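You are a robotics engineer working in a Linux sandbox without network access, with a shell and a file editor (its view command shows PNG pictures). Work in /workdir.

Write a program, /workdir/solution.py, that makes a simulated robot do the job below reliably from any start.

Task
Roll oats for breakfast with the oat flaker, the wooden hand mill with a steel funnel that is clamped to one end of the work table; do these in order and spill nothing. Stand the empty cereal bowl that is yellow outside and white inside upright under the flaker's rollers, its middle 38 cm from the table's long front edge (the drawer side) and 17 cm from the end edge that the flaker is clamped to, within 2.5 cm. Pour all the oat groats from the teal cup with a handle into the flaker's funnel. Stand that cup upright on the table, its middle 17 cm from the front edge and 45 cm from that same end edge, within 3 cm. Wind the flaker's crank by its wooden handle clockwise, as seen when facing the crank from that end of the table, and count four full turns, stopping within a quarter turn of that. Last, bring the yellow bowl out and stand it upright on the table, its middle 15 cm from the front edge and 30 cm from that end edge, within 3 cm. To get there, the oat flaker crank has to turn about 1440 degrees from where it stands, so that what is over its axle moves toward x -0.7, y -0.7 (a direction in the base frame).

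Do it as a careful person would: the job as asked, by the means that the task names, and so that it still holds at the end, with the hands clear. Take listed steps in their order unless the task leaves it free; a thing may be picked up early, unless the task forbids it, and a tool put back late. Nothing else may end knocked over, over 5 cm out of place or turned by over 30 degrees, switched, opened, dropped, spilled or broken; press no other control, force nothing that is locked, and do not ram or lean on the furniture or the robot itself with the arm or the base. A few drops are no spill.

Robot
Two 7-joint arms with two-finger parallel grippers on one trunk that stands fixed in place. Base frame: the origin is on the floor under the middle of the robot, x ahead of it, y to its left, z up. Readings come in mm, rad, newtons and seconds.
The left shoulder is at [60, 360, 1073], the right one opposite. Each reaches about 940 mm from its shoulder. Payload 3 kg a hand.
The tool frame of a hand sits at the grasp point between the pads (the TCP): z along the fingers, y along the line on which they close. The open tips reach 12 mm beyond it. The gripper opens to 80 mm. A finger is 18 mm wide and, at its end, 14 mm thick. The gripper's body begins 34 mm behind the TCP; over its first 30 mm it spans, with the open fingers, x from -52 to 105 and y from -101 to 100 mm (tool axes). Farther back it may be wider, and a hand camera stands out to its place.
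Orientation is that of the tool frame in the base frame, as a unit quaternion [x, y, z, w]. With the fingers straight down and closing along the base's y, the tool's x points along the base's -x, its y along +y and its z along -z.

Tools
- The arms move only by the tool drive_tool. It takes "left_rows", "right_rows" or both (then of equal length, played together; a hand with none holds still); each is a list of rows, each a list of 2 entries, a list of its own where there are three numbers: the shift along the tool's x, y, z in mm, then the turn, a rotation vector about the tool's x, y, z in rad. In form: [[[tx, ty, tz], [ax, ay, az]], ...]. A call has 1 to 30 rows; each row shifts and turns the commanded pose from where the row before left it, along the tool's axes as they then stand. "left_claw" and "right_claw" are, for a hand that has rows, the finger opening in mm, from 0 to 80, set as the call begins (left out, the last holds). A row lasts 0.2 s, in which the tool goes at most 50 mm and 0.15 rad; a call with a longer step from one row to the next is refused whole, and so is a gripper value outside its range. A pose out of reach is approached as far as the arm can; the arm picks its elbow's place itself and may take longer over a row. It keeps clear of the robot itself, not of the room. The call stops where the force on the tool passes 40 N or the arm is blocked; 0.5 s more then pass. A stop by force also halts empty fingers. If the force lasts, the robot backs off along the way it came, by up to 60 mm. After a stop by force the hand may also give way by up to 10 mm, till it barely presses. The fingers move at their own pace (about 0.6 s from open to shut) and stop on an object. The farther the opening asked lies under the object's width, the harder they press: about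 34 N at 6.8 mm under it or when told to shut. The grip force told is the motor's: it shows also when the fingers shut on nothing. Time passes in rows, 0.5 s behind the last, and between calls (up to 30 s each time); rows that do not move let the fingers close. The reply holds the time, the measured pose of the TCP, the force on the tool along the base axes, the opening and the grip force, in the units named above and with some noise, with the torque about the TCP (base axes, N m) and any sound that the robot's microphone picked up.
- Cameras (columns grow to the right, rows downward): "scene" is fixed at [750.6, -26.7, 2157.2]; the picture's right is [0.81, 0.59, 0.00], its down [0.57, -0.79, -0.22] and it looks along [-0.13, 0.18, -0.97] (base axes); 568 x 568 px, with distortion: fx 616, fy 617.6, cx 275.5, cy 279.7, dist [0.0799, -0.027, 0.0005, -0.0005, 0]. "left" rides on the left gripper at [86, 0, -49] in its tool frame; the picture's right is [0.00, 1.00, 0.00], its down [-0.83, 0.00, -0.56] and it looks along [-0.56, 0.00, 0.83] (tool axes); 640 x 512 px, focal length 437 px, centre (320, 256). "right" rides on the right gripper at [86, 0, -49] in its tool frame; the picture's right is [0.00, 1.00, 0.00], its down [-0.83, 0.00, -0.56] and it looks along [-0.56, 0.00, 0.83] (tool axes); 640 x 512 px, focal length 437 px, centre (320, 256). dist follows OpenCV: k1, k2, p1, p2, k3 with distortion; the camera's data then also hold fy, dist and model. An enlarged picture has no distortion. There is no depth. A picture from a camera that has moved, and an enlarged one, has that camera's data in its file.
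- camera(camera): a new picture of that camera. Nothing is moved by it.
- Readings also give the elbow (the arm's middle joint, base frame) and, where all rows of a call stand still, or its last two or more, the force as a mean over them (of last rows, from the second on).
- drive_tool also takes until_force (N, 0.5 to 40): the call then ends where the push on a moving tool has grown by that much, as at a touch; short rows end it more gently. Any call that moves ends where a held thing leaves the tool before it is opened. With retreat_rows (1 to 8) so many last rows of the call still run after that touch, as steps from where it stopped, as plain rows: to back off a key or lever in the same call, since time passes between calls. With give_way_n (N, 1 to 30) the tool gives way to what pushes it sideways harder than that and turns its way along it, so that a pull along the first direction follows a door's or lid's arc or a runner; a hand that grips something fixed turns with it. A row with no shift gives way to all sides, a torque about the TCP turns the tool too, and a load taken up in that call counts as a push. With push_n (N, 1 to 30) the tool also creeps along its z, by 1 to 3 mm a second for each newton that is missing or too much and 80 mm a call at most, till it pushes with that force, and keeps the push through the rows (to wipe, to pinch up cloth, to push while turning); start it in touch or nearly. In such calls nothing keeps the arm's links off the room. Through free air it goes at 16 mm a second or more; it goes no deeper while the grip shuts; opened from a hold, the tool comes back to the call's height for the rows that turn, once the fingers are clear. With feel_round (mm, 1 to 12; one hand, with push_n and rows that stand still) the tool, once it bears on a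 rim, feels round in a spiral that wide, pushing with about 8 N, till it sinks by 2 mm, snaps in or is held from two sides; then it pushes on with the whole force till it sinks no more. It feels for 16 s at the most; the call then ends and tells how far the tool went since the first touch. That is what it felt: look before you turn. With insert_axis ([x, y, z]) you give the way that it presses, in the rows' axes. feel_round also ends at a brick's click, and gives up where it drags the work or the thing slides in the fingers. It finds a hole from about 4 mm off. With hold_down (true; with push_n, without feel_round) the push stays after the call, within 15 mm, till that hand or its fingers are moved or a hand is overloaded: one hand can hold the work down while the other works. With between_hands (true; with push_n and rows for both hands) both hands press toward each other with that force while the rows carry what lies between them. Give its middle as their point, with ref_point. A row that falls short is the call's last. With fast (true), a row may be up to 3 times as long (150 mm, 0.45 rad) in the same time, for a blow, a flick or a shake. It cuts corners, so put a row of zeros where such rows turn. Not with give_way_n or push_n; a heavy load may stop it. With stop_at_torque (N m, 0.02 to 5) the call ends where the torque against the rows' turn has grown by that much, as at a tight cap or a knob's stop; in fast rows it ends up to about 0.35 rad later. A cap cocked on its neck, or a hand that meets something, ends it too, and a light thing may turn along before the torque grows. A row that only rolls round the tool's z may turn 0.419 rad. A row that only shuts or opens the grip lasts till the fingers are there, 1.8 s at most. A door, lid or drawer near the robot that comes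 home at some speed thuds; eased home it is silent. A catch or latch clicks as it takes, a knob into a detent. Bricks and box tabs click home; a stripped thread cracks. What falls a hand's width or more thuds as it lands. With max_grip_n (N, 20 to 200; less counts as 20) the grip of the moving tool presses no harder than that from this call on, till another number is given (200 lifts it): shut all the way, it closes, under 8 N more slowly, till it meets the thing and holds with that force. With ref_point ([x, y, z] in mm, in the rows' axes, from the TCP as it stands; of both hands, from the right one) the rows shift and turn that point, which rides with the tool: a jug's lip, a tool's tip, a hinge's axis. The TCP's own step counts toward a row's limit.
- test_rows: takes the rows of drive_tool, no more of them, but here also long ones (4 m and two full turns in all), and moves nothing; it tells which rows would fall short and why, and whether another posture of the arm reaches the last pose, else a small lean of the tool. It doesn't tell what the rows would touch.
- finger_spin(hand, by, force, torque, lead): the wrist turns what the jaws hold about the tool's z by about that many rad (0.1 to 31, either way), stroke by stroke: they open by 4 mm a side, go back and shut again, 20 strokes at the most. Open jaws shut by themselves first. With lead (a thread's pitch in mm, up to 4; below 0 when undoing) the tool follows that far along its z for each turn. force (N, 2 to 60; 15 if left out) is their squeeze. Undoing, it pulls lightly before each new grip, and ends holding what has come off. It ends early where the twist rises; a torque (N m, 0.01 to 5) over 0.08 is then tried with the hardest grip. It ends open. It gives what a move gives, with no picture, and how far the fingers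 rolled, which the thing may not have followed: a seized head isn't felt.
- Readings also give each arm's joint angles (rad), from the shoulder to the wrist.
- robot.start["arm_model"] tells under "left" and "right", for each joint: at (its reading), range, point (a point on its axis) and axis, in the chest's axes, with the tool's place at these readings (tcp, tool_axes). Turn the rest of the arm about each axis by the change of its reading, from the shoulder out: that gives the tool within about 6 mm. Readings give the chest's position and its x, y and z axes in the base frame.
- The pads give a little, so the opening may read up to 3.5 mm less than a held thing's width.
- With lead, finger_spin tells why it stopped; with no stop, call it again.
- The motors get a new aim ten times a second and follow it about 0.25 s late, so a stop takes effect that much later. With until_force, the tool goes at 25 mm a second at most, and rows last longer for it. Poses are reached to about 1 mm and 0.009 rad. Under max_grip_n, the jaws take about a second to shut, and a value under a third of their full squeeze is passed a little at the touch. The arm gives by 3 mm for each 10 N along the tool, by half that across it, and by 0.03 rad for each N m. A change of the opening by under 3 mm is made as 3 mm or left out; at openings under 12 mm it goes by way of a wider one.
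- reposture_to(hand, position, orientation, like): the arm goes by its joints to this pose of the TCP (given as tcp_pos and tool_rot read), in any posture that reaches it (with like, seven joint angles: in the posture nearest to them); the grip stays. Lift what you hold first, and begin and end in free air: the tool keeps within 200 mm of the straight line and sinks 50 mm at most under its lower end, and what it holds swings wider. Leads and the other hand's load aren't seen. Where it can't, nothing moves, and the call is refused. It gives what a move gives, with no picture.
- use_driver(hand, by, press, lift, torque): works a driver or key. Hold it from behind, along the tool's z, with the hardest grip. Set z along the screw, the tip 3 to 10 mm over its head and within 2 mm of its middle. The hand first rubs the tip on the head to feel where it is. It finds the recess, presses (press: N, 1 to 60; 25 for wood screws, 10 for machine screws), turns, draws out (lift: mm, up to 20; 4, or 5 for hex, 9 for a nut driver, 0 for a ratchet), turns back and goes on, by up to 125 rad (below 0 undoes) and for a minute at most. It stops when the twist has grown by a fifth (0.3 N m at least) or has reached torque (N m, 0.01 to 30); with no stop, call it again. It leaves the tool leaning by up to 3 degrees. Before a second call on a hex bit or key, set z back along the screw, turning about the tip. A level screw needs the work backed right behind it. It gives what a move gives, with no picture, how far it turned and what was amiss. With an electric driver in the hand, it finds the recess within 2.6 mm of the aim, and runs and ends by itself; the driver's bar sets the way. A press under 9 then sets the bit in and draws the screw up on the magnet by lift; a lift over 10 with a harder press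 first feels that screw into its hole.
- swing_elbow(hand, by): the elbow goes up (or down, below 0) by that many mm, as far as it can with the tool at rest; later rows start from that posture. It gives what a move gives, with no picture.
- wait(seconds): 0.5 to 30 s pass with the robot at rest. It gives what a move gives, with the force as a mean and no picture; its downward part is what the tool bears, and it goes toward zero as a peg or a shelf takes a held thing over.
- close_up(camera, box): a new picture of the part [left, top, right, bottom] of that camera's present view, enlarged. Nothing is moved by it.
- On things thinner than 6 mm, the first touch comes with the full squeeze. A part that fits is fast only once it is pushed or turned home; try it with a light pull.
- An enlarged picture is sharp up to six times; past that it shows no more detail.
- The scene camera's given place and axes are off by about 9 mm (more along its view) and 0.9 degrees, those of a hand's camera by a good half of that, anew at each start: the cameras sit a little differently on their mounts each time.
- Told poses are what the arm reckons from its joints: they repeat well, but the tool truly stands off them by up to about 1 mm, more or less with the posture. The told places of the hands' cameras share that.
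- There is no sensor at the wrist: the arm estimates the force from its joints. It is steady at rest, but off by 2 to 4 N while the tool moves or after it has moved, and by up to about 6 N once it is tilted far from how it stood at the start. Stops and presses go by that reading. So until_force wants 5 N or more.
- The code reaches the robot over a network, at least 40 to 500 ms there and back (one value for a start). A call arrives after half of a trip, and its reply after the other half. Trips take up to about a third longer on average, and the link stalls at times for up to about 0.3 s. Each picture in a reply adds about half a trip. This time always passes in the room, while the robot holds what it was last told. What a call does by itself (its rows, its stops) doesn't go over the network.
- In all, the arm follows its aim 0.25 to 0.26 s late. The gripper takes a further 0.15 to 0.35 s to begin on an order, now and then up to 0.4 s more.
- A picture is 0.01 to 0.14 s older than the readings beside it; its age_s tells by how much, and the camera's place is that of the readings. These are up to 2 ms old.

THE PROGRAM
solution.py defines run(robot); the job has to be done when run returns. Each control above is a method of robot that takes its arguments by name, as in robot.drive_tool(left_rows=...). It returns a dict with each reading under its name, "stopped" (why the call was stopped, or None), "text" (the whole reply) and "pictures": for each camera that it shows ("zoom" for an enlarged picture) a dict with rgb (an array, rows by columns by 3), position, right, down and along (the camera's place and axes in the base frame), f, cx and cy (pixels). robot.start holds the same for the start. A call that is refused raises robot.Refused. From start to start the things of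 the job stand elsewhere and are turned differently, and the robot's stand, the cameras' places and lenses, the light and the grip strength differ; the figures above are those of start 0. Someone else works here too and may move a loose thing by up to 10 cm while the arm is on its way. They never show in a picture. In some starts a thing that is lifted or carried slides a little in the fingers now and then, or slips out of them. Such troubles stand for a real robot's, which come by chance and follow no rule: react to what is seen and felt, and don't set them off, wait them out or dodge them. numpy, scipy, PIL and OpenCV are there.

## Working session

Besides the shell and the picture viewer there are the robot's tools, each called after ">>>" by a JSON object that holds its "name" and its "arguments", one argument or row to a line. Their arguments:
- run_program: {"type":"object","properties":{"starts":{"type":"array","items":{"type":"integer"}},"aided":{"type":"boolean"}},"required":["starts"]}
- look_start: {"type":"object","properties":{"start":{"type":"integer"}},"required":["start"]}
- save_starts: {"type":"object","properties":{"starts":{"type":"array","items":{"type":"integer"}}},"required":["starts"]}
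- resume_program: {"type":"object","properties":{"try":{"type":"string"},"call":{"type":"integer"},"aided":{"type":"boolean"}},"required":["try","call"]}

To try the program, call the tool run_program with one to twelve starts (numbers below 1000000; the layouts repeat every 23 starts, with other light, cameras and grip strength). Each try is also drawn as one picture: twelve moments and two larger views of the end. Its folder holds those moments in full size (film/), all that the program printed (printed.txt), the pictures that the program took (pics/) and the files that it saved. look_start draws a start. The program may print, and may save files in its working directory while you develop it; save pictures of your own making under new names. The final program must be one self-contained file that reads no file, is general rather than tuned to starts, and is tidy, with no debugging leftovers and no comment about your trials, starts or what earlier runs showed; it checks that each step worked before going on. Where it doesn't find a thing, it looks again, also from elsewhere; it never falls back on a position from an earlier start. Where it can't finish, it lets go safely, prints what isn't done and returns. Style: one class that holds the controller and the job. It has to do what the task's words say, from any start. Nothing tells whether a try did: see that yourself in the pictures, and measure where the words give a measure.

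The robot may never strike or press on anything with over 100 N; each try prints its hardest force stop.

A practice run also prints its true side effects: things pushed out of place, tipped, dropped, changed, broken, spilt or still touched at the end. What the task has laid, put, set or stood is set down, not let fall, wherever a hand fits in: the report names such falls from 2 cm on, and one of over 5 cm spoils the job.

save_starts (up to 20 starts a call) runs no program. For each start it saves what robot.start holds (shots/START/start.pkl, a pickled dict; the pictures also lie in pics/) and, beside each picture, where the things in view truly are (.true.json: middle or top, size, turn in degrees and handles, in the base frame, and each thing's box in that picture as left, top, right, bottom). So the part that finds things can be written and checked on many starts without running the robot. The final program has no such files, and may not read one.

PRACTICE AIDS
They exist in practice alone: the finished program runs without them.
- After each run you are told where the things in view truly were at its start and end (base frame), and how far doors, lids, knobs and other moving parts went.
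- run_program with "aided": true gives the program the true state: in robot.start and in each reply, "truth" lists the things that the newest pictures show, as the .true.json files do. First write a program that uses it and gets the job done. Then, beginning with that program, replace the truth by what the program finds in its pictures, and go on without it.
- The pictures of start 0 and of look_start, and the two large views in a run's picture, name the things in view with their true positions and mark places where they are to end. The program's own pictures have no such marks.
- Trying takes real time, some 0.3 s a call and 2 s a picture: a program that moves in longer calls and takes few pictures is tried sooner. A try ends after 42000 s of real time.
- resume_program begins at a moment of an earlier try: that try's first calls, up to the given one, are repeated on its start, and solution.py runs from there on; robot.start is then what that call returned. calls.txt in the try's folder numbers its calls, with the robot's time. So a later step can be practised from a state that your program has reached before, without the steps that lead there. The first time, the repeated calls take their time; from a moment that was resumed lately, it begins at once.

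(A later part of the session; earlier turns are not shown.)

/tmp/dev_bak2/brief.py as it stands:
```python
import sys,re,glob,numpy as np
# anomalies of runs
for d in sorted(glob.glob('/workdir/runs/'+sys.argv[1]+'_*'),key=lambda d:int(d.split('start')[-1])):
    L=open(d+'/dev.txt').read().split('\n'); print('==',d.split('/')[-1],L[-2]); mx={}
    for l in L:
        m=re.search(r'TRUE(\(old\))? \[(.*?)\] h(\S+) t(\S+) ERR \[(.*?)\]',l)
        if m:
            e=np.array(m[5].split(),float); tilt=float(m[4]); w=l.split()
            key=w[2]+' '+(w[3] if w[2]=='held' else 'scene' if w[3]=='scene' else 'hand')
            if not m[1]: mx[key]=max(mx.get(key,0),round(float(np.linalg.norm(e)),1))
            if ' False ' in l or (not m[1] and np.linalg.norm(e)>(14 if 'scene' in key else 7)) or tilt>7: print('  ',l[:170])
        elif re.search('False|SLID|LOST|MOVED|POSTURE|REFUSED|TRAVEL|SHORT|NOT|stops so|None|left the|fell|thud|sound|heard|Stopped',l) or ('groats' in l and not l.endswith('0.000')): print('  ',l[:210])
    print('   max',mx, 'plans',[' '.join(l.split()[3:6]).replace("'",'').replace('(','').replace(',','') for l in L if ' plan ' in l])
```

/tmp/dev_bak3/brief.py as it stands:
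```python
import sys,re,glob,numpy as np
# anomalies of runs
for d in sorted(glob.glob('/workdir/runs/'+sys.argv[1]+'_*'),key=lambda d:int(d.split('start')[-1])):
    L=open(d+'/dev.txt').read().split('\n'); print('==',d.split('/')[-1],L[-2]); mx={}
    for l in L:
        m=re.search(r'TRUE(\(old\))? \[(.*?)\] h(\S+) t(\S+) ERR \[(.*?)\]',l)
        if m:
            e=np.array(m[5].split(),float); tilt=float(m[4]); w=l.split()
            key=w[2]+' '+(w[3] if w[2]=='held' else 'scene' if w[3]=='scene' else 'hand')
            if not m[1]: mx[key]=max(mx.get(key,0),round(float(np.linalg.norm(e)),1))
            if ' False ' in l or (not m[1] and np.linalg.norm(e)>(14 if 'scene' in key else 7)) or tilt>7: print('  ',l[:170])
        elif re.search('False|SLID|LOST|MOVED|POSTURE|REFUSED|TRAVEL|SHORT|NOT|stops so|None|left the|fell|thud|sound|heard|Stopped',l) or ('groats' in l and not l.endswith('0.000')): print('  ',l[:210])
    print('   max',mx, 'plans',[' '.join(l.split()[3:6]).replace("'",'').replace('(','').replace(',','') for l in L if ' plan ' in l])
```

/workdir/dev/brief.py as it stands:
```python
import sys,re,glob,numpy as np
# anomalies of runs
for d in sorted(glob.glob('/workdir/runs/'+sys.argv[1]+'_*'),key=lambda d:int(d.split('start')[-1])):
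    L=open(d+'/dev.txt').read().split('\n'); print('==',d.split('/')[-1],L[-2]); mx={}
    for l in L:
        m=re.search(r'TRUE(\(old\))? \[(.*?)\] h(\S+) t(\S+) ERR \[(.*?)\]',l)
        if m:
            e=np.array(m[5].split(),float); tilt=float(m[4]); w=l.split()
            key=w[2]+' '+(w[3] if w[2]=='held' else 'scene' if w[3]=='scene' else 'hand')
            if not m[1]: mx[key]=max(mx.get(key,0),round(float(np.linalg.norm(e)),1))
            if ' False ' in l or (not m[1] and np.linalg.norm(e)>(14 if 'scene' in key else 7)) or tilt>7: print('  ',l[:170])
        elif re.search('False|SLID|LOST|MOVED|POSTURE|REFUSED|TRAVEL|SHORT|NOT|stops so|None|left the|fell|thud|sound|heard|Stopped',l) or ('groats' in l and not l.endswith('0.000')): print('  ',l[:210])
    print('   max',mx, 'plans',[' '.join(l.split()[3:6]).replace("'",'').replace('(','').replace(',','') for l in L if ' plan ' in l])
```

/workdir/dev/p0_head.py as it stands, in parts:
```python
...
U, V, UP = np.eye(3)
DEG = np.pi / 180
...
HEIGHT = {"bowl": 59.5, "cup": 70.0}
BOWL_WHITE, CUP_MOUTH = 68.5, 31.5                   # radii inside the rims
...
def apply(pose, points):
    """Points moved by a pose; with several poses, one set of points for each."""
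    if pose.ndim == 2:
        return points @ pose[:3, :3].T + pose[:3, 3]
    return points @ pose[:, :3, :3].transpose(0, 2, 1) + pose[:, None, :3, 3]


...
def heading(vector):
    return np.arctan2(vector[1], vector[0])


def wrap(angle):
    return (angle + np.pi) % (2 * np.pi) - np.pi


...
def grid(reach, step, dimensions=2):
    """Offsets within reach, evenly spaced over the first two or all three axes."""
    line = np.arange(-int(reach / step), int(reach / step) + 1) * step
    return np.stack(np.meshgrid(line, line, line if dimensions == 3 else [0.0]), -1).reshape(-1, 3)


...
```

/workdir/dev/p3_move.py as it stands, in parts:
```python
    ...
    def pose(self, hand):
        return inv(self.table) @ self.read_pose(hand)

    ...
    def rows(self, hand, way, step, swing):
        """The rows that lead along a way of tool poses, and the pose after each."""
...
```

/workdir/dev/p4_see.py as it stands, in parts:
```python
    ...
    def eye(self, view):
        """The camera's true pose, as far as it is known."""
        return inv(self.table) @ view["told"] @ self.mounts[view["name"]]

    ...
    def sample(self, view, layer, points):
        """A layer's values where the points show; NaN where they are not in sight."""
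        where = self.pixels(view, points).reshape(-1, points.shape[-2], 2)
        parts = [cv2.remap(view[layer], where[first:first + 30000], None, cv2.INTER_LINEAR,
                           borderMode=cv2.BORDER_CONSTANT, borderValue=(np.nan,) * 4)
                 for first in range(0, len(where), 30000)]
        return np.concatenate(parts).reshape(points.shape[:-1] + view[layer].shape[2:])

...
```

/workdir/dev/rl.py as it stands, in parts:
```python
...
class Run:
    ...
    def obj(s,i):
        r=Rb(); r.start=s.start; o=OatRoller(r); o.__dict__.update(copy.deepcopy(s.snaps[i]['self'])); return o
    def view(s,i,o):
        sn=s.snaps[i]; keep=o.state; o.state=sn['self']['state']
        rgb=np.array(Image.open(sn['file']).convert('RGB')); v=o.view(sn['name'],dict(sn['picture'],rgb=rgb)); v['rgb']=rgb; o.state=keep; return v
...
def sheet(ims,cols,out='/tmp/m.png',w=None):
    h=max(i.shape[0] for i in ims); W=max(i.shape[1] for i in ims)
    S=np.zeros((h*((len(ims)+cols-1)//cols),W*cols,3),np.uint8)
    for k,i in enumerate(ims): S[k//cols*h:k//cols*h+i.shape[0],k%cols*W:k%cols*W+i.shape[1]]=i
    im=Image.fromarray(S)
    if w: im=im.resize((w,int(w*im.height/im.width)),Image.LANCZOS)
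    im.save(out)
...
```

>>> {"name": "run_program", "arguments": {
  "starts": [176,157,133,23,166,167,168,170,171,173,174,175],
  "aided": true
}}

```text
start 176: the program ran to its end; ended at 549 s after 263 calls; force stops 0; side effects: none; picture: runs/022_start176/film.png
truly, at the start (base frame, mm): cereal bowl middle [337.0, -57.0, 930.0], turned 31.0 degrees; work table top [1117.0, -509.0, 900.0], turned -45.0 degrees; groat scoop middle [589.0, -128.0, 935.0], turned -135.0 degrees; oat flaker hopper middle [502.0, 106.0, 1171.0], turned -135.0 degrees; oat flaker crank middle [404.0, 202.0, 1014.0], turned to 0.0 degrees (shut 0.0, open 360.0)
truly, at the end (base frame, mm): cereal bowl middle [476.0, -227.0, 930.0], turned -17.0 degrees; work table top [1117.0, -509.0, 900.0], turned -45.0 degrees; groat scoop middle [604.0, -328.0, 935.0], turned 134.0 degrees; oat flaker hopper middle [502.0, 106.0, 1171.0], turned -135.0 degrees; oat flaker crank middle [404.0, 202.0, 1014.0], turned to 1440.2 degrees (shut 0.0, open 360.0)
truly, parts that move: oat flaker crank turns from 0 (shut) to 360 (open) degrees: 0 at the start, 0 to 1440.2 on the way, 1440.2 at the end; left work table drawer slides from 0 (shut) to 429 (open) mm: 0 at the start, 0 to 0 on the way, 0 at the end
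Done: the oats are rolled, and the cup and the bowl stand at their places.

start 157: the program ran to its end; ended at 549 s after 294 calls; force stops 0; side effects: none; picture: runs/022_start157/film.png
truly, at the start (base frame, mm): cereal bowl middle [588.0, -81.0, 930.0], turned -127.0 degrees; work table top [1329.0, -438.0, 900.0], turned -45.0 degrees; groat scoop middle [856.0, -302.0, 935.0], turned -135.0 degrees; oat flaker hopper middle [714.0, 177.0, 1171.0], turned -135.0 degrees; oat flaker crank middle [616.0, 273.0, 1014.0], turned to 0.0 degrees (shut 0.0, open 360.0)
truly, at the end (base frame, mm): cereal bowl middle [692.0, -156.0, 930.0], turned -117.0 degrees; groat scoop middle [824.0, -252.0, 935.0], turned 154.0 degrees; oat flaker hopper middle [714.0, 177.0, 1171.0], turned -135.0 degrees; oat flaker crank middle [616.0, 273.0, 1014.0], turned to 1439.4 degrees (shut 0.0, open 360.0)
truly, parts that move: oat flaker crank turns from 0 (shut) to 360 (open) degrees: 0 at the start, 0 to 1439.4 on the way, 1439.4 at the end; left work table drawer slides from 0 (shut) to 429 (open) mm: 0 at the start, 0 to 0 on the way, 0 at the end
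Done: the oats are rolled, and the cup and the bowl stand at their places.

start 133: the program ran to its end; ended at 478 s after 250 calls; force stops 0; side effects: none; picture: runs/022_start133/film.png
truly, at the start (base frame, mm): cereal bowl middle [548.0, -8.0, 930.0], turned -59.0 degrees; work table top [1329.0, -368.0, 900.0], turned -45.0 degrees; groat scoop middle [716.0, -260.0, 935.0], turned -135.0 degrees; oat flaker hopper middle [714.0, 247.0, 1171.0], turned -135.0 degrees; oat flaker crank middle [616.0, 344.0, 1014.0], turned to 0.0 degrees (shut 0.0, open 360.0)
truly, at the end (base frame, mm): cereal bowl middle [698.0, -83.0, 930.0], turned -91.0 degrees; groat scoop middle [824.0, -167.0, 935.0], turned 177.0 degrees; oat flaker hopper middle [714.0, 247.0, 1171.0], turned -135.0 degrees; oat flaker crank middle [616.0, 344.0, 1014.0], turned to 1439.9 degrees (shut 0.0, open 360.0)
truly, parts that move: oat flaker crank turns from 0 (shut) to 360 (open) degrees: 0 at the start, 0 to 1439.9 on the way, 1439.9 at the end; left work table drawer slides from 0 (shut) to 429 (open) mm: 0 at the start, 0 to 0 on the way, 0 at the end
Done: the oats are rolled, and the cup and the bowl stand at their places.

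start 23: the program ran to its end; ended at 567 s after 279 calls; force stops 0; side effects: none; picture: runs/022_start23/film.png
truly, at the start (base frame, mm): cereal bowl middle [597.0, 35.0, 930.0], turned 152.0 degrees; work table top [1365.0, -332.0, 900.0], turned -45.0 degrees; groat scoop middle [715.0, -176.0, 935.0], turned -135.0 degrees; oat flaker hopper middle [749.0, 283.0, 1171.0], turned -135.0 degrees; oat flaker crank middle [652.0, 379.0, 1014.0], turned to 0.0 degrees (shut 0.0, open 360.0)
truly, at the end (base frame, mm): cereal bowl middle [725.0, -48.0, 930.0], turned 164.0 degrees; groat scoop middle [858.0, -150.0, 935.0], turned 135.0 degrees; oat flaker hopper middle [749.0, 283.0, 1171.0], turned -135.0 degrees; oat flaker crank middle [652.0, 380.0, 1014.0], turned to 1441.1 degrees (shut 0.0, open 360.0)
truly, parts that move: oat flaker crank turns from 0 (shut) to 360 (open) degrees: 0 at the start, 0 to 1441.1 on the way, 1441.1 at the end; left work table drawer slides from 0 (shut) to 429 (open) mm: 0 at the start, 0 to 0 on the way, 0 at the end
Done: the oats are rolled, and the cup and the bowl stand at their places.

start 166: the program ran to its end; ended at 459 s after 233 calls; force stops 0; side effects: none; picture: runs/022_start166/film.png
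truly, at the start (base frame, mm): cereal bowl middle [515.0, -126.0, 930.0], turned -24.0 degrees; work table top [1188.0, -509.0, 900.0], turned -45.0 degrees; groat scoop middle [685.0, -322.0, 935.0], turned -135.0 degrees; oat flaker hopper middle [573.0, 106.0, 1171.0], turned -135.0 degrees; oat flaker crank middle [475.0, 202.0, 1014.0], turned to 0.0 degrees (shut 0.0, open 360.0)
truly, at the end (base frame, mm): cereal bowl middle [551.0, -227.0, 930.0], turned -45.0 degrees; groat scoop middle [682.0, -312.0, 935.0], turned -145.0 degrees; oat flaker hopper middle [573.0, 106.0, 1171.0], turned -135.0 degrees; oat flaker crank middle [476.0, 203.0, 1014.0], turned to 1440.9 degrees (shut 0.0, open 360.0)
truly, parts that move: oat flaker crank turns from 0 (shut) to 360 (open) degrees: 0 at the start, 0 to 1440.9 on the way, 1440.9 at the end; left work table drawer slides from 0 (shut) to 429 (open) mm: 0 at the start, 0 to 0 on the way, 0 at the end
Done: the oats are rolled, and the cup and the bowl stand at their places.

start 167: the program ran to its end; ended at 471 s after 235 calls; force stops 0; side effects: none; picture: runs/022_start167/film.png
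truly, at the start (base frame, mm): cereal bowl middle [631.0, -146.0, 930.0], turned -45.0 degrees; work table top [1329.0, -509.0, 900.0], turned -45.0 degrees; groat scoop middle [763.0, -307.0, 935.0], turned -135.0 degrees; oat flaker hopper middle [714.0, 106.0, 1171.0], turned -135.0 degrees; oat flaker crank middle [616.0, 202.0, 1014.0], turned to 0.0 degrees (shut 0.0, open 360.0)
truly, at the end (base frame, mm): cereal bowl middle [692.0, -226.0, 930.0], turned -45.0 degrees; groat scoop middle [824.0, -311.0, 935.0], turned -147.0 degrees; oat flaker hopper middle [714.0, 106.0, 1171.0], turned -135.0 degrees; oat flaker crank middle [617.0, 203.0, 1014.0], turned to 1441.5 degrees (shut 0.0, open 360.0)
truly, parts that move: oat flaker crank turns from 0 (shut) to 360 (open) degrees: 0 at the start, 0 to 1441.5 on the way, 1441.5 at the end; left work table drawer slides from 0 (shut) to 429 (open) mm: 0 at the start, 0 to 0 on the way, 0 at the end
Done: the oats are rolled, and the cup and the bowl stand at their places.

start 168: the program ran to its end; ended at 424 s after 234 calls; force stops 0; side effects: none; picture: runs/022_start168/film.png
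truly, at the start (base frame, mm): cereal bowl middle [535.0, -119.0, 930.0], turned 131.0 degrees; work table top [1188.0, -438.0, 900.0], turned -45.0 degrees; groat scoop middle [771.0, -329.0, 935.0], turned -135.0 degrees; oat flaker hopper middle [573.0, 177.0, 1171.0], turned -135.0 degrees; oat flaker crank middle [475.0, 273.0, 1014.0], turned to 0.0 degrees (shut 0.0, open 360.0)
truly, at the end (base frame, mm): cereal bowl middle [553.0, -157.0, 930.0], turned 99.0 degrees; groat scoop middle [677.0, -238.0, 935.0], turned -107.0 degrees; oat flaker hopper middle [573.0, 177.0, 1171.0], turned -135.0 degrees; oat flaker crank middle [476.0, 274.0, 1014.0], turned to 1441.3 degrees (shut 0.0, open 360.0)
truly, parts that move: oat flaker crank turns from 0 (shut) to 360 (open) degrees: 0 at the start, 0 to 1441.3 on the way, 1441.3 at the end; left work table drawer slides from 0 (shut) to 429 (open) mm: 0 at the start, 0 to 0 on the way, 0 at the end
Done: the oats are rolled, and the cup and the bowl stand at their places.

start 170: the program ran to its end; ended at 481 s after 235 calls; force stops 0; side effects: none; picture: runs/022_start170/film.png
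truly, at the start (base frame, mm): cereal bowl middle [377.0, -23.0, 930.0], turned -135.0 degrees; work table top [1188.0, -438.0, 900.0], turned -45.0 degrees; groat scoop middle [587.0, -70.0, 935.0], turned -135.0 degrees; oat flaker hopper middle [573.0, 177.0, 1171.0], turned -135.0 degrees; oat flaker crank middle [475.0, 273.0, 1014.0], turned to 0.0 degrees (shut 0.0, open 360.0)
truly, at the end (base frame, mm): cereal bowl middle [551.0, -153.0, 930.0], turned -164.0 degrees; groat scoop middle [680.0, -236.0, 935.0], turned -107.0 degrees; oat flaker hopper middle [573.0, 177.0, 1171.0], turned -135.0 degrees; oat flaker crank middle [475.0, 273.0, 1014.0], turned to 1440.1 degrees (shut 0.0, open 360.0)
truly, parts that move: oat flaker crank turns from 0 (shut) to 360 (open) degrees: 0 at the start, 0 to 1440.1 on the way, 1440.1 at the end; left work table drawer slides from 0 (shut) to 429 (open) mm: 0 at the start, 0 to 0 on the way, 0 at the end
Done: the oats are rolled, and the cup and the bowl stand at their places.

start 171: the program ran to its end; ended at 587 s after 308 calls; force stops 0; side effects: none; picture: runs/022_start171/film.png
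truly, at the start (base frame, mm): cereal bowl middle [610.0, -144.0, 930.0], turned -58.0 degrees; work table top [1400.0, -509.0, 900.0], turned -45.0 degrees; groat scoop middle [956.0, -377.0, 935.0], turned -135.0 degrees; oat flaker hopper middle [785.0, 106.0, 1171.0], turned -135.0 degrees; oat flaker crank middle [687.0, 202.0, 1014.0], turned to 0.0 degrees (shut 0.0, open 360.0)
truly, at the end (base frame, mm): cereal bowl middle [765.0, -226.0, 930.0], turned -91.0 degrees; work table top [1400.0, -509.0, 900.0], turned -45.0 degrees; groat scoop middle [899.0, -318.0, 935.0], turned 176.0 degrees; oat flaker hopper middle [785.0, 106.0, 1171.0], turned -135.0 degrees; oat flaker crank middle [687.0, 202.0, 1014.0], turned to 1439.6 degrees (shut 0.0, open 360.0)
truly, parts that move: oat flaker crank turns from 0 (shut) to 360 (open) degrees: 0 at the start, 0 to 1439.6 on the way, 1439.6 at the end; left work table drawer slides from 0 (shut) to 429 (open) mm: 0 at the start, 0 to 0 on the way, 0 at the end
Done: the oats are rolled, and the cup and the bowl stand at their places.

start 173: the program ran to its end; ended at 464 s after 234 calls; force stops 0; side effects: none; picture: runs/022_start173/film.png
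truly, at the start (base frame, mm): cereal bowl middle [562.0, -78.0, 930.0], turned 46.0 degrees; work table top [1329.0, -438.0, 900.0], turned -45.0 degrees; groat scoop middle [672.0, -280.0, 935.0], turned -135.0 degrees; oat flaker hopper middle [714.0, 177.0, 1171.0], turned -135.0 degrees; oat flaker crank middle [616.0, 273.0, 1014.0], turned to 0.0 degrees (shut 0.0, open 360.0)
truly, at the end (base frame, mm): cereal bowl middle [692.0, -151.0, 930.0], turned 23.0 degrees; groat scoop middle [825.0, -241.0, 935.0], turned -147.0 degrees; oat flaker hopper middle [714.0, 177.0, 1171.0], turned -135.0 degrees; oat flaker crank middle [617.0, 274.0, 1014.0], turned to 1440.6 degrees (shut 0.0, open 360.0)
truly, parts that move: oat flaker crank turns from 0 (shut) to 360 (open) degrees: 0 at the start, 0 to 1440.6 on the way, 1440.6 at the end; left work table drawer slides from 0 (shut) to 429 (open) mm: 0 at the start, 0 to 0 on the way, 0 at the end
Done: the oats are rolled, and the cup and the bowl stand at their places.

start 174: the program ran to its end; ended at 440 s after 234 calls; force stops 0; side effects: none; picture: runs/022_start174/film.png
truly, at the start (base frame, mm): cereal bowl middle [502.0, -99.0, 930.0], turned 144.0 degrees; work table top [1188.0, -438.0, 900.0], turned -45.0 degrees; groat scoop middle [703.0, -408.0, 935.0], turned -135.0 degrees; oat flaker hopper middle [573.0, 177.0, 1171.0], turned -135.0 degrees; oat flaker crank middle [475.0, 273.0, 1014.0], turned to 0.0 degrees (shut 0.0, open 360.0)
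truly, at the end (base frame, mm): cereal bowl middle [552.0, -155.0, 930.0], turned 115.0 degrees; groat scoop middle [681.0, -237.0, 935.0], turned -106.0 degrees; oat flaker hopper middle [573.0, 177.0, 1171.0], turned -135.0 degrees; oat flaker crank middle [475.0, 273.0, 1014.0], turned to 1439.5 degrees (shut 0.0, open 360.0)
truly, parts that move: oat flaker crank turns from 0 (shut) to 360 (open) degrees: 0 at the start, 0 to 1439.5 on the way, 1439.5 at the end; left work table drawer slides from 0 (shut) to 429 (open) mm: 0 at the start, 0 to 0 on the way, 0 at the end
Done: the oats are rolled, and the cup and the bowl stand at their places.

start 175: the program ran to its end; ended at 493 s after 259 calls; force stops 0; side effects: none; picture: runs/022_start175/film.png
truly, at the start (base frame, mm): cereal bowl middle [655.0, 109.0, 930.0], turned 153.0 degrees; work table top [1329.0, -297.0, 900.0], turned -45.0 degrees; groat scoop middle [794.0, 17.0, 935.0], turned -135.0 degrees; oat flaker hopper middle [714.0, 318.0, 1171.0], turned -135.0 degrees; oat flaker crank middle [616.0, 415.0, 1014.0], turned to 0.0 degrees (shut 0.0, open 360.0)
truly, at the end (base frame, mm): cereal bowl middle [692.0, -19.0, 930.0], turned 118.0 degrees; groat scoop middle [820.0, -112.0, 935.0], turned 154.0 degrees; oat flaker hopper middle [714.0, 318.0, 1171.0], turned -135.0 degrees; oat flaker crank middle [616.0, 414.0, 1014.0], turned to 1439.9 degrees (shut 0.0, open 360.0)
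truly, parts that move: oat flaker crank turns from 0 (shut) to 360 (open) degrees: 0 at the start, 0 to 1439.9 on the way, 1439.9 at the end; left work table drawer slides from 0 (shut) to 429 (open) mm: 0 at the start, 0 to 0 on the way, 0 at the end
Done: the oats are rolled, and the cup and the bowl stand at their places.
```

```bash
cd /workdir; python dev/brief.py 022 | cut -c1-220; grep -h "grasp .* cup" runs/022*/dev.txt | awk '{print $7,$8}' | tr '\n' ';'; echo; grep -h "grasp .* bowl" runs/022*/dev.txt | awk '{print $7,$8}' | tr '\n' ';'; cat dev/meas.py
```

```text
== 022_start23 #279 t563 end 1709s real
   #90 t190 held cup carried w65.2 (437.1,169.4,33.5 h-0 t0.4)  TRUE [455.7 167.4  78. ] h-1 t12 ERR [  4.8   1.4 -10.3]
   #91 t195 release z-8.1 SLID
   max {'sight scene': 2.6, 'sight hand': 4.7, 'held bowl': 4.3, 'held cup': 11.4} plans ['transfer right 1.44', 'pour left 11.03', 'transfer right 2.57', 'pour left 3.91', 'transfer right 0.19', 'wind left 2.56', 'trans
== 022_start133 #250 t476 end 1468s real
      #51 t96.3 drive_tool stopped in row 9 (right hand): the held thing left the tool; the commanded pose is now the measured one
   #51 t96 MOVE SHORT carry right [ 52.9 -68.3   0.4] [-0.2, -0.6, -0.3] w 56.9
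   #51 t96 LOST cup (351.5,126.1,86.3 h36 t165.0)
   #81 t160 groats 0.007
   #84 t171 held cup carried w67.0 (442.3,163.4,34.2 h40 t0.2)  TRUE [453.6 185.   70. ] h41 t6 ERR [ 6.8  0.2 -1.7]
   max {'sight scene': 8.5, 'sight hand': 6.4, 'held bowl': 2.8, 'held cup': 7.0} plans ['transfer right 0.74', 'pour left 11.2', 'transfer right 5.62', 'pour right 6.21', 'wind left 2.53', 'transfer right 0.88']
== 022_start157 #294 t546 end 1686s real
      #9 reposture_to REFUSED it found no way there; nothing moved
   #9 t8 POSTURE left [0.45, -0.33, 0.05, 1.4, 0.02, 2.08, 0.51] [-0.19, 0.2, 0.01, 1.15, 0.9, 1.78, 1.21] [0.45, -0.33, 0.05, 1.4, 0.02, 2.08, 0.51]
   #9 t8 TRAVEL left False 0.87 look_at
   #30 t43 held bowl lifted w2.8 (171.8,126.5,31.0 h0 t1.1)  TRUE [164.4 129.2  56. ] h108 t2 ERR [ 6.2 -2.5  4.4]
   #32 t46 held bowl carried w2.8 (158.1,384.0,34.8 h0 t0.1)  TRUE [151.  385.9  60. ] h108 t1 ERR [ 5.4 -2.2  4.2]
   max {'sight scene': 6.6, 'sight hand': 3.2, 'held bowl': 8.0, 'held cup': 2.9} plans ['transfer right 0.59', 'transfer right 1.58', 'pour right 5.23', 'transfer right 2.86', 'pour left 4.02', 'transfer right 0.18', 'w
== 022_start166 #233 t456 end 1387s real
   #65 t126 MOVE SHORT tip_out right [ 5.  -1.   1.4] [2.6, 0.9, -1.9] w 67.6
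   #206 t414 MOVE SHORT withdraw left [-0.9  3.2  3.8] [1.3, -0.8, 3.4] w 50.2
   max {'sight scene': 3.5, 'sight hand': 4.7, 'held bowl': 5.7, 'held cup': 4.0} plans ['transfer right 0.65', 'pour right 4.36', 'wind left 4.84', 'transfer right 1.27']
== 022_start167 #235 t468 end 1449s real
      #9 reposture_to REFUSED it found no way there; nothing moved
   #9 t9 POSTURE left [0.5, -0.39, 0.14, 1.44, 0.06, 2.09, 0.67] [-0.02, 0.15, -0.0, 1.24, 0.87, 1.63, 1.28] [0.5, -0.39, 0.14, 1.44, 0.06, 2.09, 0.67]
   #9 t9 TRAVEL left False 0.81 look_at
   max {'sight scene': 5.3, 'sight hand': 3.8, 'held bowl': 2.2, 'held cup': 3.2} plans ['transfer right 0.66', 'pour right 3.39', 'wind left 2.64', 'transfer right 0.88']
== 022_start168 #234 t422 end 1302s real
   max {'sight scene': 5.9, 'sight hand': 5.3, 'held bowl': 2.9, 'held cup': 4.5} plans ['transfer right 0.66', 'pour right 3.2', 'wind left 4.27', 'transfer right 0.78']
== 022_start170 #235 t478 end 1424s real
   max {'sight scene': 7.2, 'sight hand': 3.9, 'held bowl': 4.8, 'held cup': 3.6} plans ['transfer right 1.91', 'pour right 3.28', 'wind left 4.25', 'transfer right 0.61']
== 022_start171 #308 t584 end 1769s real
   #27 t41 sight right bowl False 0.29 (100.0,113.5,0.0 h0 t0.0)  TRUE [207.5  98.8  30. ] h164 t0 ERR [-106.4   15.5   -1.2]
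   max {'sight scene': 4.1, 'sight hand': 107.5, 'held bowl': 6.2, 'held cup': 5.6} plans ['transfer right 0.72', 'transfer right 0.66', 'transfer right 1.81', 'pour right 6.61', 'transfer right 3.22', 'pour left 4.6', '
== 022_start173 #234 t461 end 1411s real
      #9 reposture_to REFUSED it found no way there; nothing moved
   #9 t10 POSTURE left [0.3, -0.38, 0.13, 1.43, 0.05, 2.08, 0.44] [-0.17, 0.27, 0.02, 1.07, 0.89, 1.76, 1.25] [0.3, -0.38, 0.13, 1.43, 0.05, 2.08, 0.44]
   #9 t10 TRAVEL left False 0.84 look_at
   max {'sight scene': 10.5, 'sight hand': 3.7, 'held bowl': 6.3, 'held cup': 3.5} plans ['transfer right 0.67', 'pour right 4.91', 'wind left 2.56', 'transfer right 0.86']
== 022_start174 #234 t437 end 1367s real
   #204 t394 MOVE SHORT strokes left [ 0.  -7.3  0.2] [-0.6, -1.0, -0.3] w 50.2
   max {'sight scene': 7.1, 'sight hand': 4.3, 'held bowl': 2.9, 'held cup': 3.9} plans ['transfer right 0.64', 'pour right 3.32', 'wind left 4.25', 'transfer right 0.84']
== 022_start175 #259 t491 end 1492s real
   max {'sight scene': 3.3, 'sight hand': 3.7, 'held bowl': 4.8, 'held cup': 3.6} plans ['transfer right 1.36', 'pour left 5.71', 'transfer right 2.43', 'pour left 2.62', 'wind left 2.57', 'transfer right 1.6']
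== 022_start176 #263 t546 end 1636s real
      #103 reposture_to REFUSED it found no way there; nothing moved
   #103 t232 POSTURE right [0.47, -0.33, 0.52, 2.26, -1.26, 2.06, -2.02] [0.85, -0.18, 0.77, 2.53, -1.9, 2.11, -2.73] [0.47, -0.33, 0.52, 2.26, -1.26, 2.06, -2.02]
   #103 t232 TRAVEL right False 0.71 wind
   max {'sight scene': 6.2, 'sight hand': 4.1, 'held bowl': 6.7, 'held cup': 3.7} plans ['transfer right 1.54', 'pour left 5.11', 'transfer right 2.68', 'pour left 3.0', 'wind right 8.95', 'wind right 9.74', 'transfer ri
66.6 23.8;67.7 24.3;67.0 41.4;67.6 42.1;67.2 42.0;67.6 31.0;67.7 38.1;67.7 33.1;67.7 36.9;68.0 23.9;67.5 23.4;66.4 22.8;67.8 33.8;67.6 21.4;66.5 34.3;67.7 35.5;66.2 25.6;67.4 27.4;67.3 44.9;67.7 45.0;68.0 45.3;
2.9 23.5;2.9 23.6;3.0 42.0;5.6 42.1;2.8 42.0;3.2 31.1;2.9 31.1;2.9 38.1;2.9 37.8;3.1 32.8;3.1 32.7;4.0 36.6;5.9 37.0;3.1 24.2;2.8 24.5;2.8 23.4;2.9 34.2;3.9 34.3;6.4 21.0;6.4 21.4;4.7 35.3;3.8 34.9;3.6 27.7;5.3 27.9;6.1 45.2;5.8 44.9;import json,numpy as np,cv2
u=np.array([1,-1,0])/2**.5; v=np.array([1,1,0])/2**.5; B=np.column_stack([u,v,[0,0,1]])
def cam(f):
    j=json.load(open(f.replace('.png','.json'))); return j
def ray(j,x,y):
    d=np.array(j['along'])+np.array(j['right'])*(x-j['cx'])/j['f']+np.array(j['down'])*(y-j['cy'])/j['f']
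    return np.array(j['position']),d/np.linalg.norm(d)
def proj(j,P):
    d=np.atleast_2d(P)-np.array(j['position']); z=d@np.array(j['along'])
    return np.column_stack([j['cx']+j['f']*(d@np.array(j['right']))/z,j['cy']+j['f']*(d@np.array(j['down']))/z])
def tri(obs):
    A=0;b=0
    for j,x,y in obs:
        p,d=ray(j,x,y); M=np.eye(3)-np.outer(d,d); A=A+M; b=b+M@p
    return np.linalg.solve(A,b)
def box(lo,hi):
    import itertools
    P=np.array(list(itertools.product(*zip(lo,hi))),float)
    return [(P[a],P[b]) for a in range(8) for b in range(a) if (P[a]!=P[b]).sum()==1]
def circ(c,r,ax=2,n=32):
    t=np.linspace(0,2*np.pi,n+1); P=np.tile(np.array(c,float),(n+1,1)); i,k=[a for a in range(3) if a!=ax]
    P[:,i]+=r*np.cos(t); P[:,k]+=r*np.sin(t); return list(zip(P[:-1],P[1:]))
def draw(f,segs,c,sc=2):
    j=cam(f); im=cv2.resize(cv2.imread(f),None,fx=sc,fy=sc)
    for a,b in segs:
        P=proj(j,np.array([c+B@a,c+B@b]))*sc*16
        cv2.line(im,tuple(int(x) for x in P[0]),tuple(int(x) for x in P[1]),(255,0,255),1,cv2.LINE_AA,4)
    return im
```

```bash
cd /workdir; grep -B6 -A6 "MOVE SHORT tip_out" runs/022_start166/dev.txt | cut -c1-180; grep -h "groats" runs/02[12]*/dev.txt | awk '{print $4}' | tr '\n' ' '; cat > /tmp/a.py <<'E'
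exec(open('/workdir/dev/rl.py').read())
ims=[]
for d in ['022_start133','022_start166','022_start23','022_start175','022_start171','022_start176']:
    R=Run(d)
    for i,s in enumerate(R.snaps):
        if s['by'][0]=='tip_out': ims.append(np.array(Image.open(s['file']).convert('RGB')))
sheet(ims,3,w=1500)
R=Run('022_start166')
for n,name,k,rep in R.log:
    if 60<=n<=70: print(n,name,{a:(len(b) if 'rows' in a else b) for a,b in k.items()},np.round(rep.get('right_joint angles',[]),2).tolist(),rep.get('stopped'))
E
python /tmp/a.py
```

```text
#50 t83 held cup lifted w67.6 (457.8,154.2,34.4 h90 t0.1)  TRUE [459.3 175.1  70. ] h89 t0 ERR [-1.2  3.5 -1.6]
#51 t83 slide 0.2 
#52 t83 held cup slide w67.6 (457.8,154.2,34.4 h90 t0.1)  TRUE [459.3 175.1  70. ] h89 t0 ERR [-1.2  3.5 -1.6]
#57 t101 slide 1.2 
#58 t101 held cup slide w67.6 (110.3,362.2,329.3 h90 t0.1)  TRUE [110. 383. 365.] h90 t1 ERR [ 0.2  3.1 -1.7]
#64 t121 groats 0.000
#65 t126 MOVE SHORT tip_out right [ 5.  -1.   1.4] [2.6, 0.9, -1.9] w 67.6
#65 t126 tip_out True
#67 t132 held cup carried w67.6 (447.0,160.8,34.1 h81 t0.4)  TRUE [452.2 182.2  70. ] h80 t1 ERR [-0.9  2.9 -2. ]
#67 t132 lower w67.6
   #68 t135.7 drive_tool stopped in row 14 (right hand): the force on the tool changed by as much as was asked; the commanded pose now lies on the row's line, as far along as the t
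#68 t136 move short lower right [-0.1  0.2 19.4] [2.4, -0.6, 0.9] w 67.6
#68 t136 release z-0.6 
0.000 0.000 0.000 0.000 0.000 0.000 0.000 0.000 0.000 0.000 0.000 0.007 0.000 0.000 0.000 0.000 0.000 0.000 0.000 0.000 0.000 0.000 0.000 60 drive_tool {'right_rows': 30} [-1.49, -1.22, 1.35, 1.05, 0.4, 1.58, 1.63] None
61 drive_tool {'right_rows': 7} [-1.49, -1.3, 1.32, 1.04, 0.3, 1.57, 1.58] None
62 wait {'seconds': 2} [-1.49, -1.3, 1.32, 1.04, 0.3, 1.57, 1.58] None
63 drive_tool {'right_rows': 11} [-1.42, -0.97, 1.4, 1.25, 0.68, 1.5, 1.72] None
64 camera {'camera': 'right'} [] None
65 drive_tool {'right_rows': 19} [-1.04, -0.42, 1.33, 1.86, 1.53, 1.19, 1.58] None
66 drive_tool {'right_rows': 27} [-1.1, 0.48, 1.0, 2.1, 0.96, 0.85, 1.02] None
67 camera {'camera': 'scene'} [] None
68 drive_tool {'right_rows': 19, 'until_force': 6} [-1.06, 0.56, 0.96, 2.1, 0.95, 0.8, 0.97] stopped in row 14 (right hand): the force on the tool changed by as much as was asked; the commanded pose now lies on the row's line, as far along as the tool got
69 drive_tool {'right_rows': 4, 'right_claw': 80.0} [-1.06, 0.56, 0.96, 2.1, 0.95, 0.8, 0.97] None
70 drive_tool {'right_rows': 6} [-1.23, 0.41, 0.94, 2.1, 0.92, 1.05, 0.98] None
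```

View /tmp/m.png

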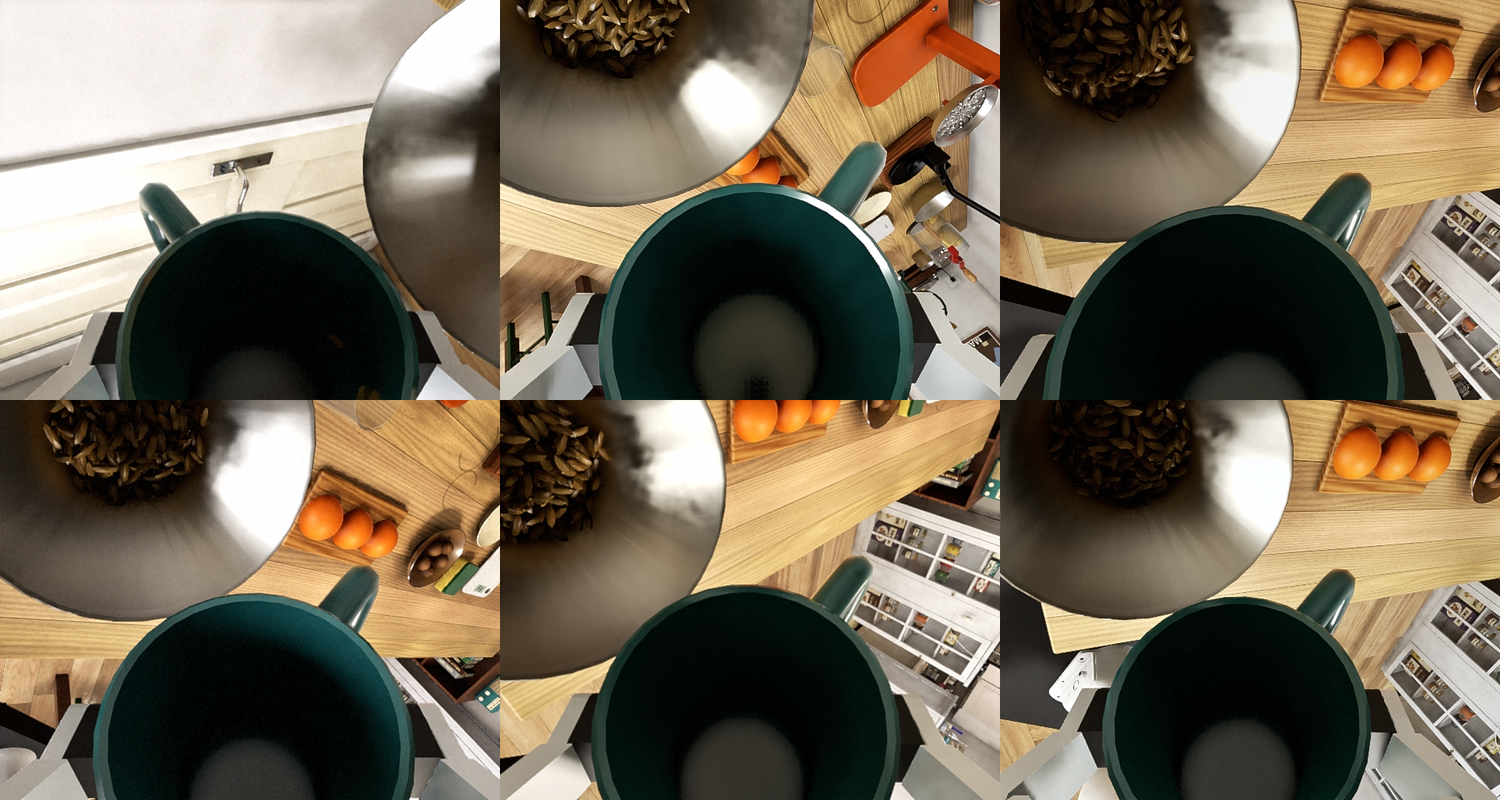

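```bash
cd /workdir; cat > /tmp/a.py <<'E'
exec(open('/workdir/dev/rl.py').read())
ims=[];rows=[]
for d in sorted(glob.glob('/workdir/runs/0*/log.pkl')):
    d=d.split('/')[-2]
    if d<'013': continue
    try: R=Run(d)
    except Exception as e: continue
    for i,s in enumerate(R.snaps):
        if s['by'][0]=='tip_out' and s['file']:
            o=R.obj(i); v=R.view(i,o); hand,_,grip=o.held; cup=o.pose(hand)@grip
            pts=grid(30,0.5); pts=pts[norm(pts,axis=1)<CUP_MOUTH-2]+UP*HEIGHT['cup']
            P=apply(cup,pts); teal=o.sample(v,'teal',P); light=o.sample(v,'light',P); col=o.sample(v,'colour',P)
            down=apply(inv(cup)@np.eye(4),np.array([[0,0,0.],[0,0,-1]])); dn=down[1]-down[0]
            off=wrap(heading(dn)-heading(grip[2]))/DEG
            rb=col[:,0]-col[:,2]
            n=[int((teal<t).sum()) for t in(-.04,-.07,-.1)]
            rows.append((n[1],d,hand,'off %.0f'%off,'seen %.2f'%np.isfinite(teal).mean(),n,int((rb>0.35).sum())))
            im=np.clip((v['rgb']/255.)**.5*255,0,255).astype(np.uint8)[200:,40:600].copy(); cv2.putText(im,d+str(n),(5,20),0,.6,(255,0,255),2); ims.append((n[1],im))
for r in sorted(rows,key=lambda r:-r[0])[:30]: print(*r[1:])
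print(len(rows),[r[3] for r in rows])
sheet([im for _,im in sorted(ims,key=lambda r:-r[0])[:12]],3,w=1500)
E
python /tmp/a.py
```

```text
015_start72 right off 45 seen 0.83 [1428, 760, 0] 2
013_start26 right off 45 seen 0.76 [1049, 682, 0] 8
015_start49 right off 45 seen 0.84 [1405, 632, 0] 1
022_start166 right off 25 seen 0.78 [1819, 579, 0] 0
021_start164 right off 45 seen 0.74 [933, 498, 0] 1
022_start167 right off 45 seen 0.84 [362, 186, 0] 114
022_start133 right off -65 seen 0.77 [236, 64, 54] 66
021_start160 right off 25 seen 0.79 [323, 58, 0] 2
013_start29 right off 45 seen 0.75 [149, 27, 0] 15
021_start154 right off -45 seen 0.87 [1043, 20, 0] 1
015_start68 right off 25 seen 0.78 [234, 19, 0] 5
018_start118 right off 45 seen 0.79 [402, 16, 0] 0
021_start157 right off -45 seen 0.76 [275, 1, 0] 0
013_start23 left off 25 seen 0.62 [2, 0, 0] 0
013_start24 right off 25 seen 0.82 [0, 0, 0] 0
013_start25 right off 45 seen 0.77 [0, 0, 0] 0
013_start27 left off 45 seen 0.70 [1050, 0, 0] 0
013_start28 right off 25 seen 0.83 [0, 0, 0] 0
013_start30 right off 25 seen 0.64 [0, 0, 0] 0
013_start31 right off 25 seen 0.71 [0, 0, 0] 0
013_start32 right off 25 seen 0.79 [0, 0, 0] 0
013_start33 left off 45 seen 0.85 [3, 0, 0] 0
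013_start34 right off -25 seen 0.73 [310, 0, 0] 0
015_start46 left off 25 seen 0.68 [186, 0, 0] 0
015_start47 right off 25 seen 0.63 [0, 0, 0] 0
015_start48 right off 45 seen 0.77 [34, 0, 0] 0
015_start50 left off 45 seen 0.75 [0, 0, 0] 0
015_start55 right off 25 seen 0.75 [0, 0, 0] 0
015_start57 right off -25 seen 0.76 [330, 0, 0] 0
015_start60 left off 25 seen 0.77 [0, 0, 0] 0
60 ['off 25', 'off 25', 'off 45', 'off 45', 'off 45', 'off 25', 'off 45', 'off 25', 'off 25', 'off 25', 'off 45', 'off -25', 'off 25', 'off 25', 'off 45', 'off 45', 'off 45', 'off 25', 'off -25', 'off 25', 'off 45', 'off 25', 'off 25', 'off 45', 'off 25', 'off 45', 'off 25', 'off 25', 'off 25', 'off 45', 'off 45', 'off 65', 'off 25', 'off 25', 'off 45', 'off 45', 'off 45', 'off 25', 'off 25', 'off -45', 'off 45', 'off -45', 'off 45', 'off 25', 'off 25', 'off 45', 'off 45', 'off 25', 'off -65', 'off 25', 'off 25', 'off 45', 'off 25', 'off 25', 'off 45', 'off 65', 'off 25', 'off 25', 'off 24', 'off 25']
```

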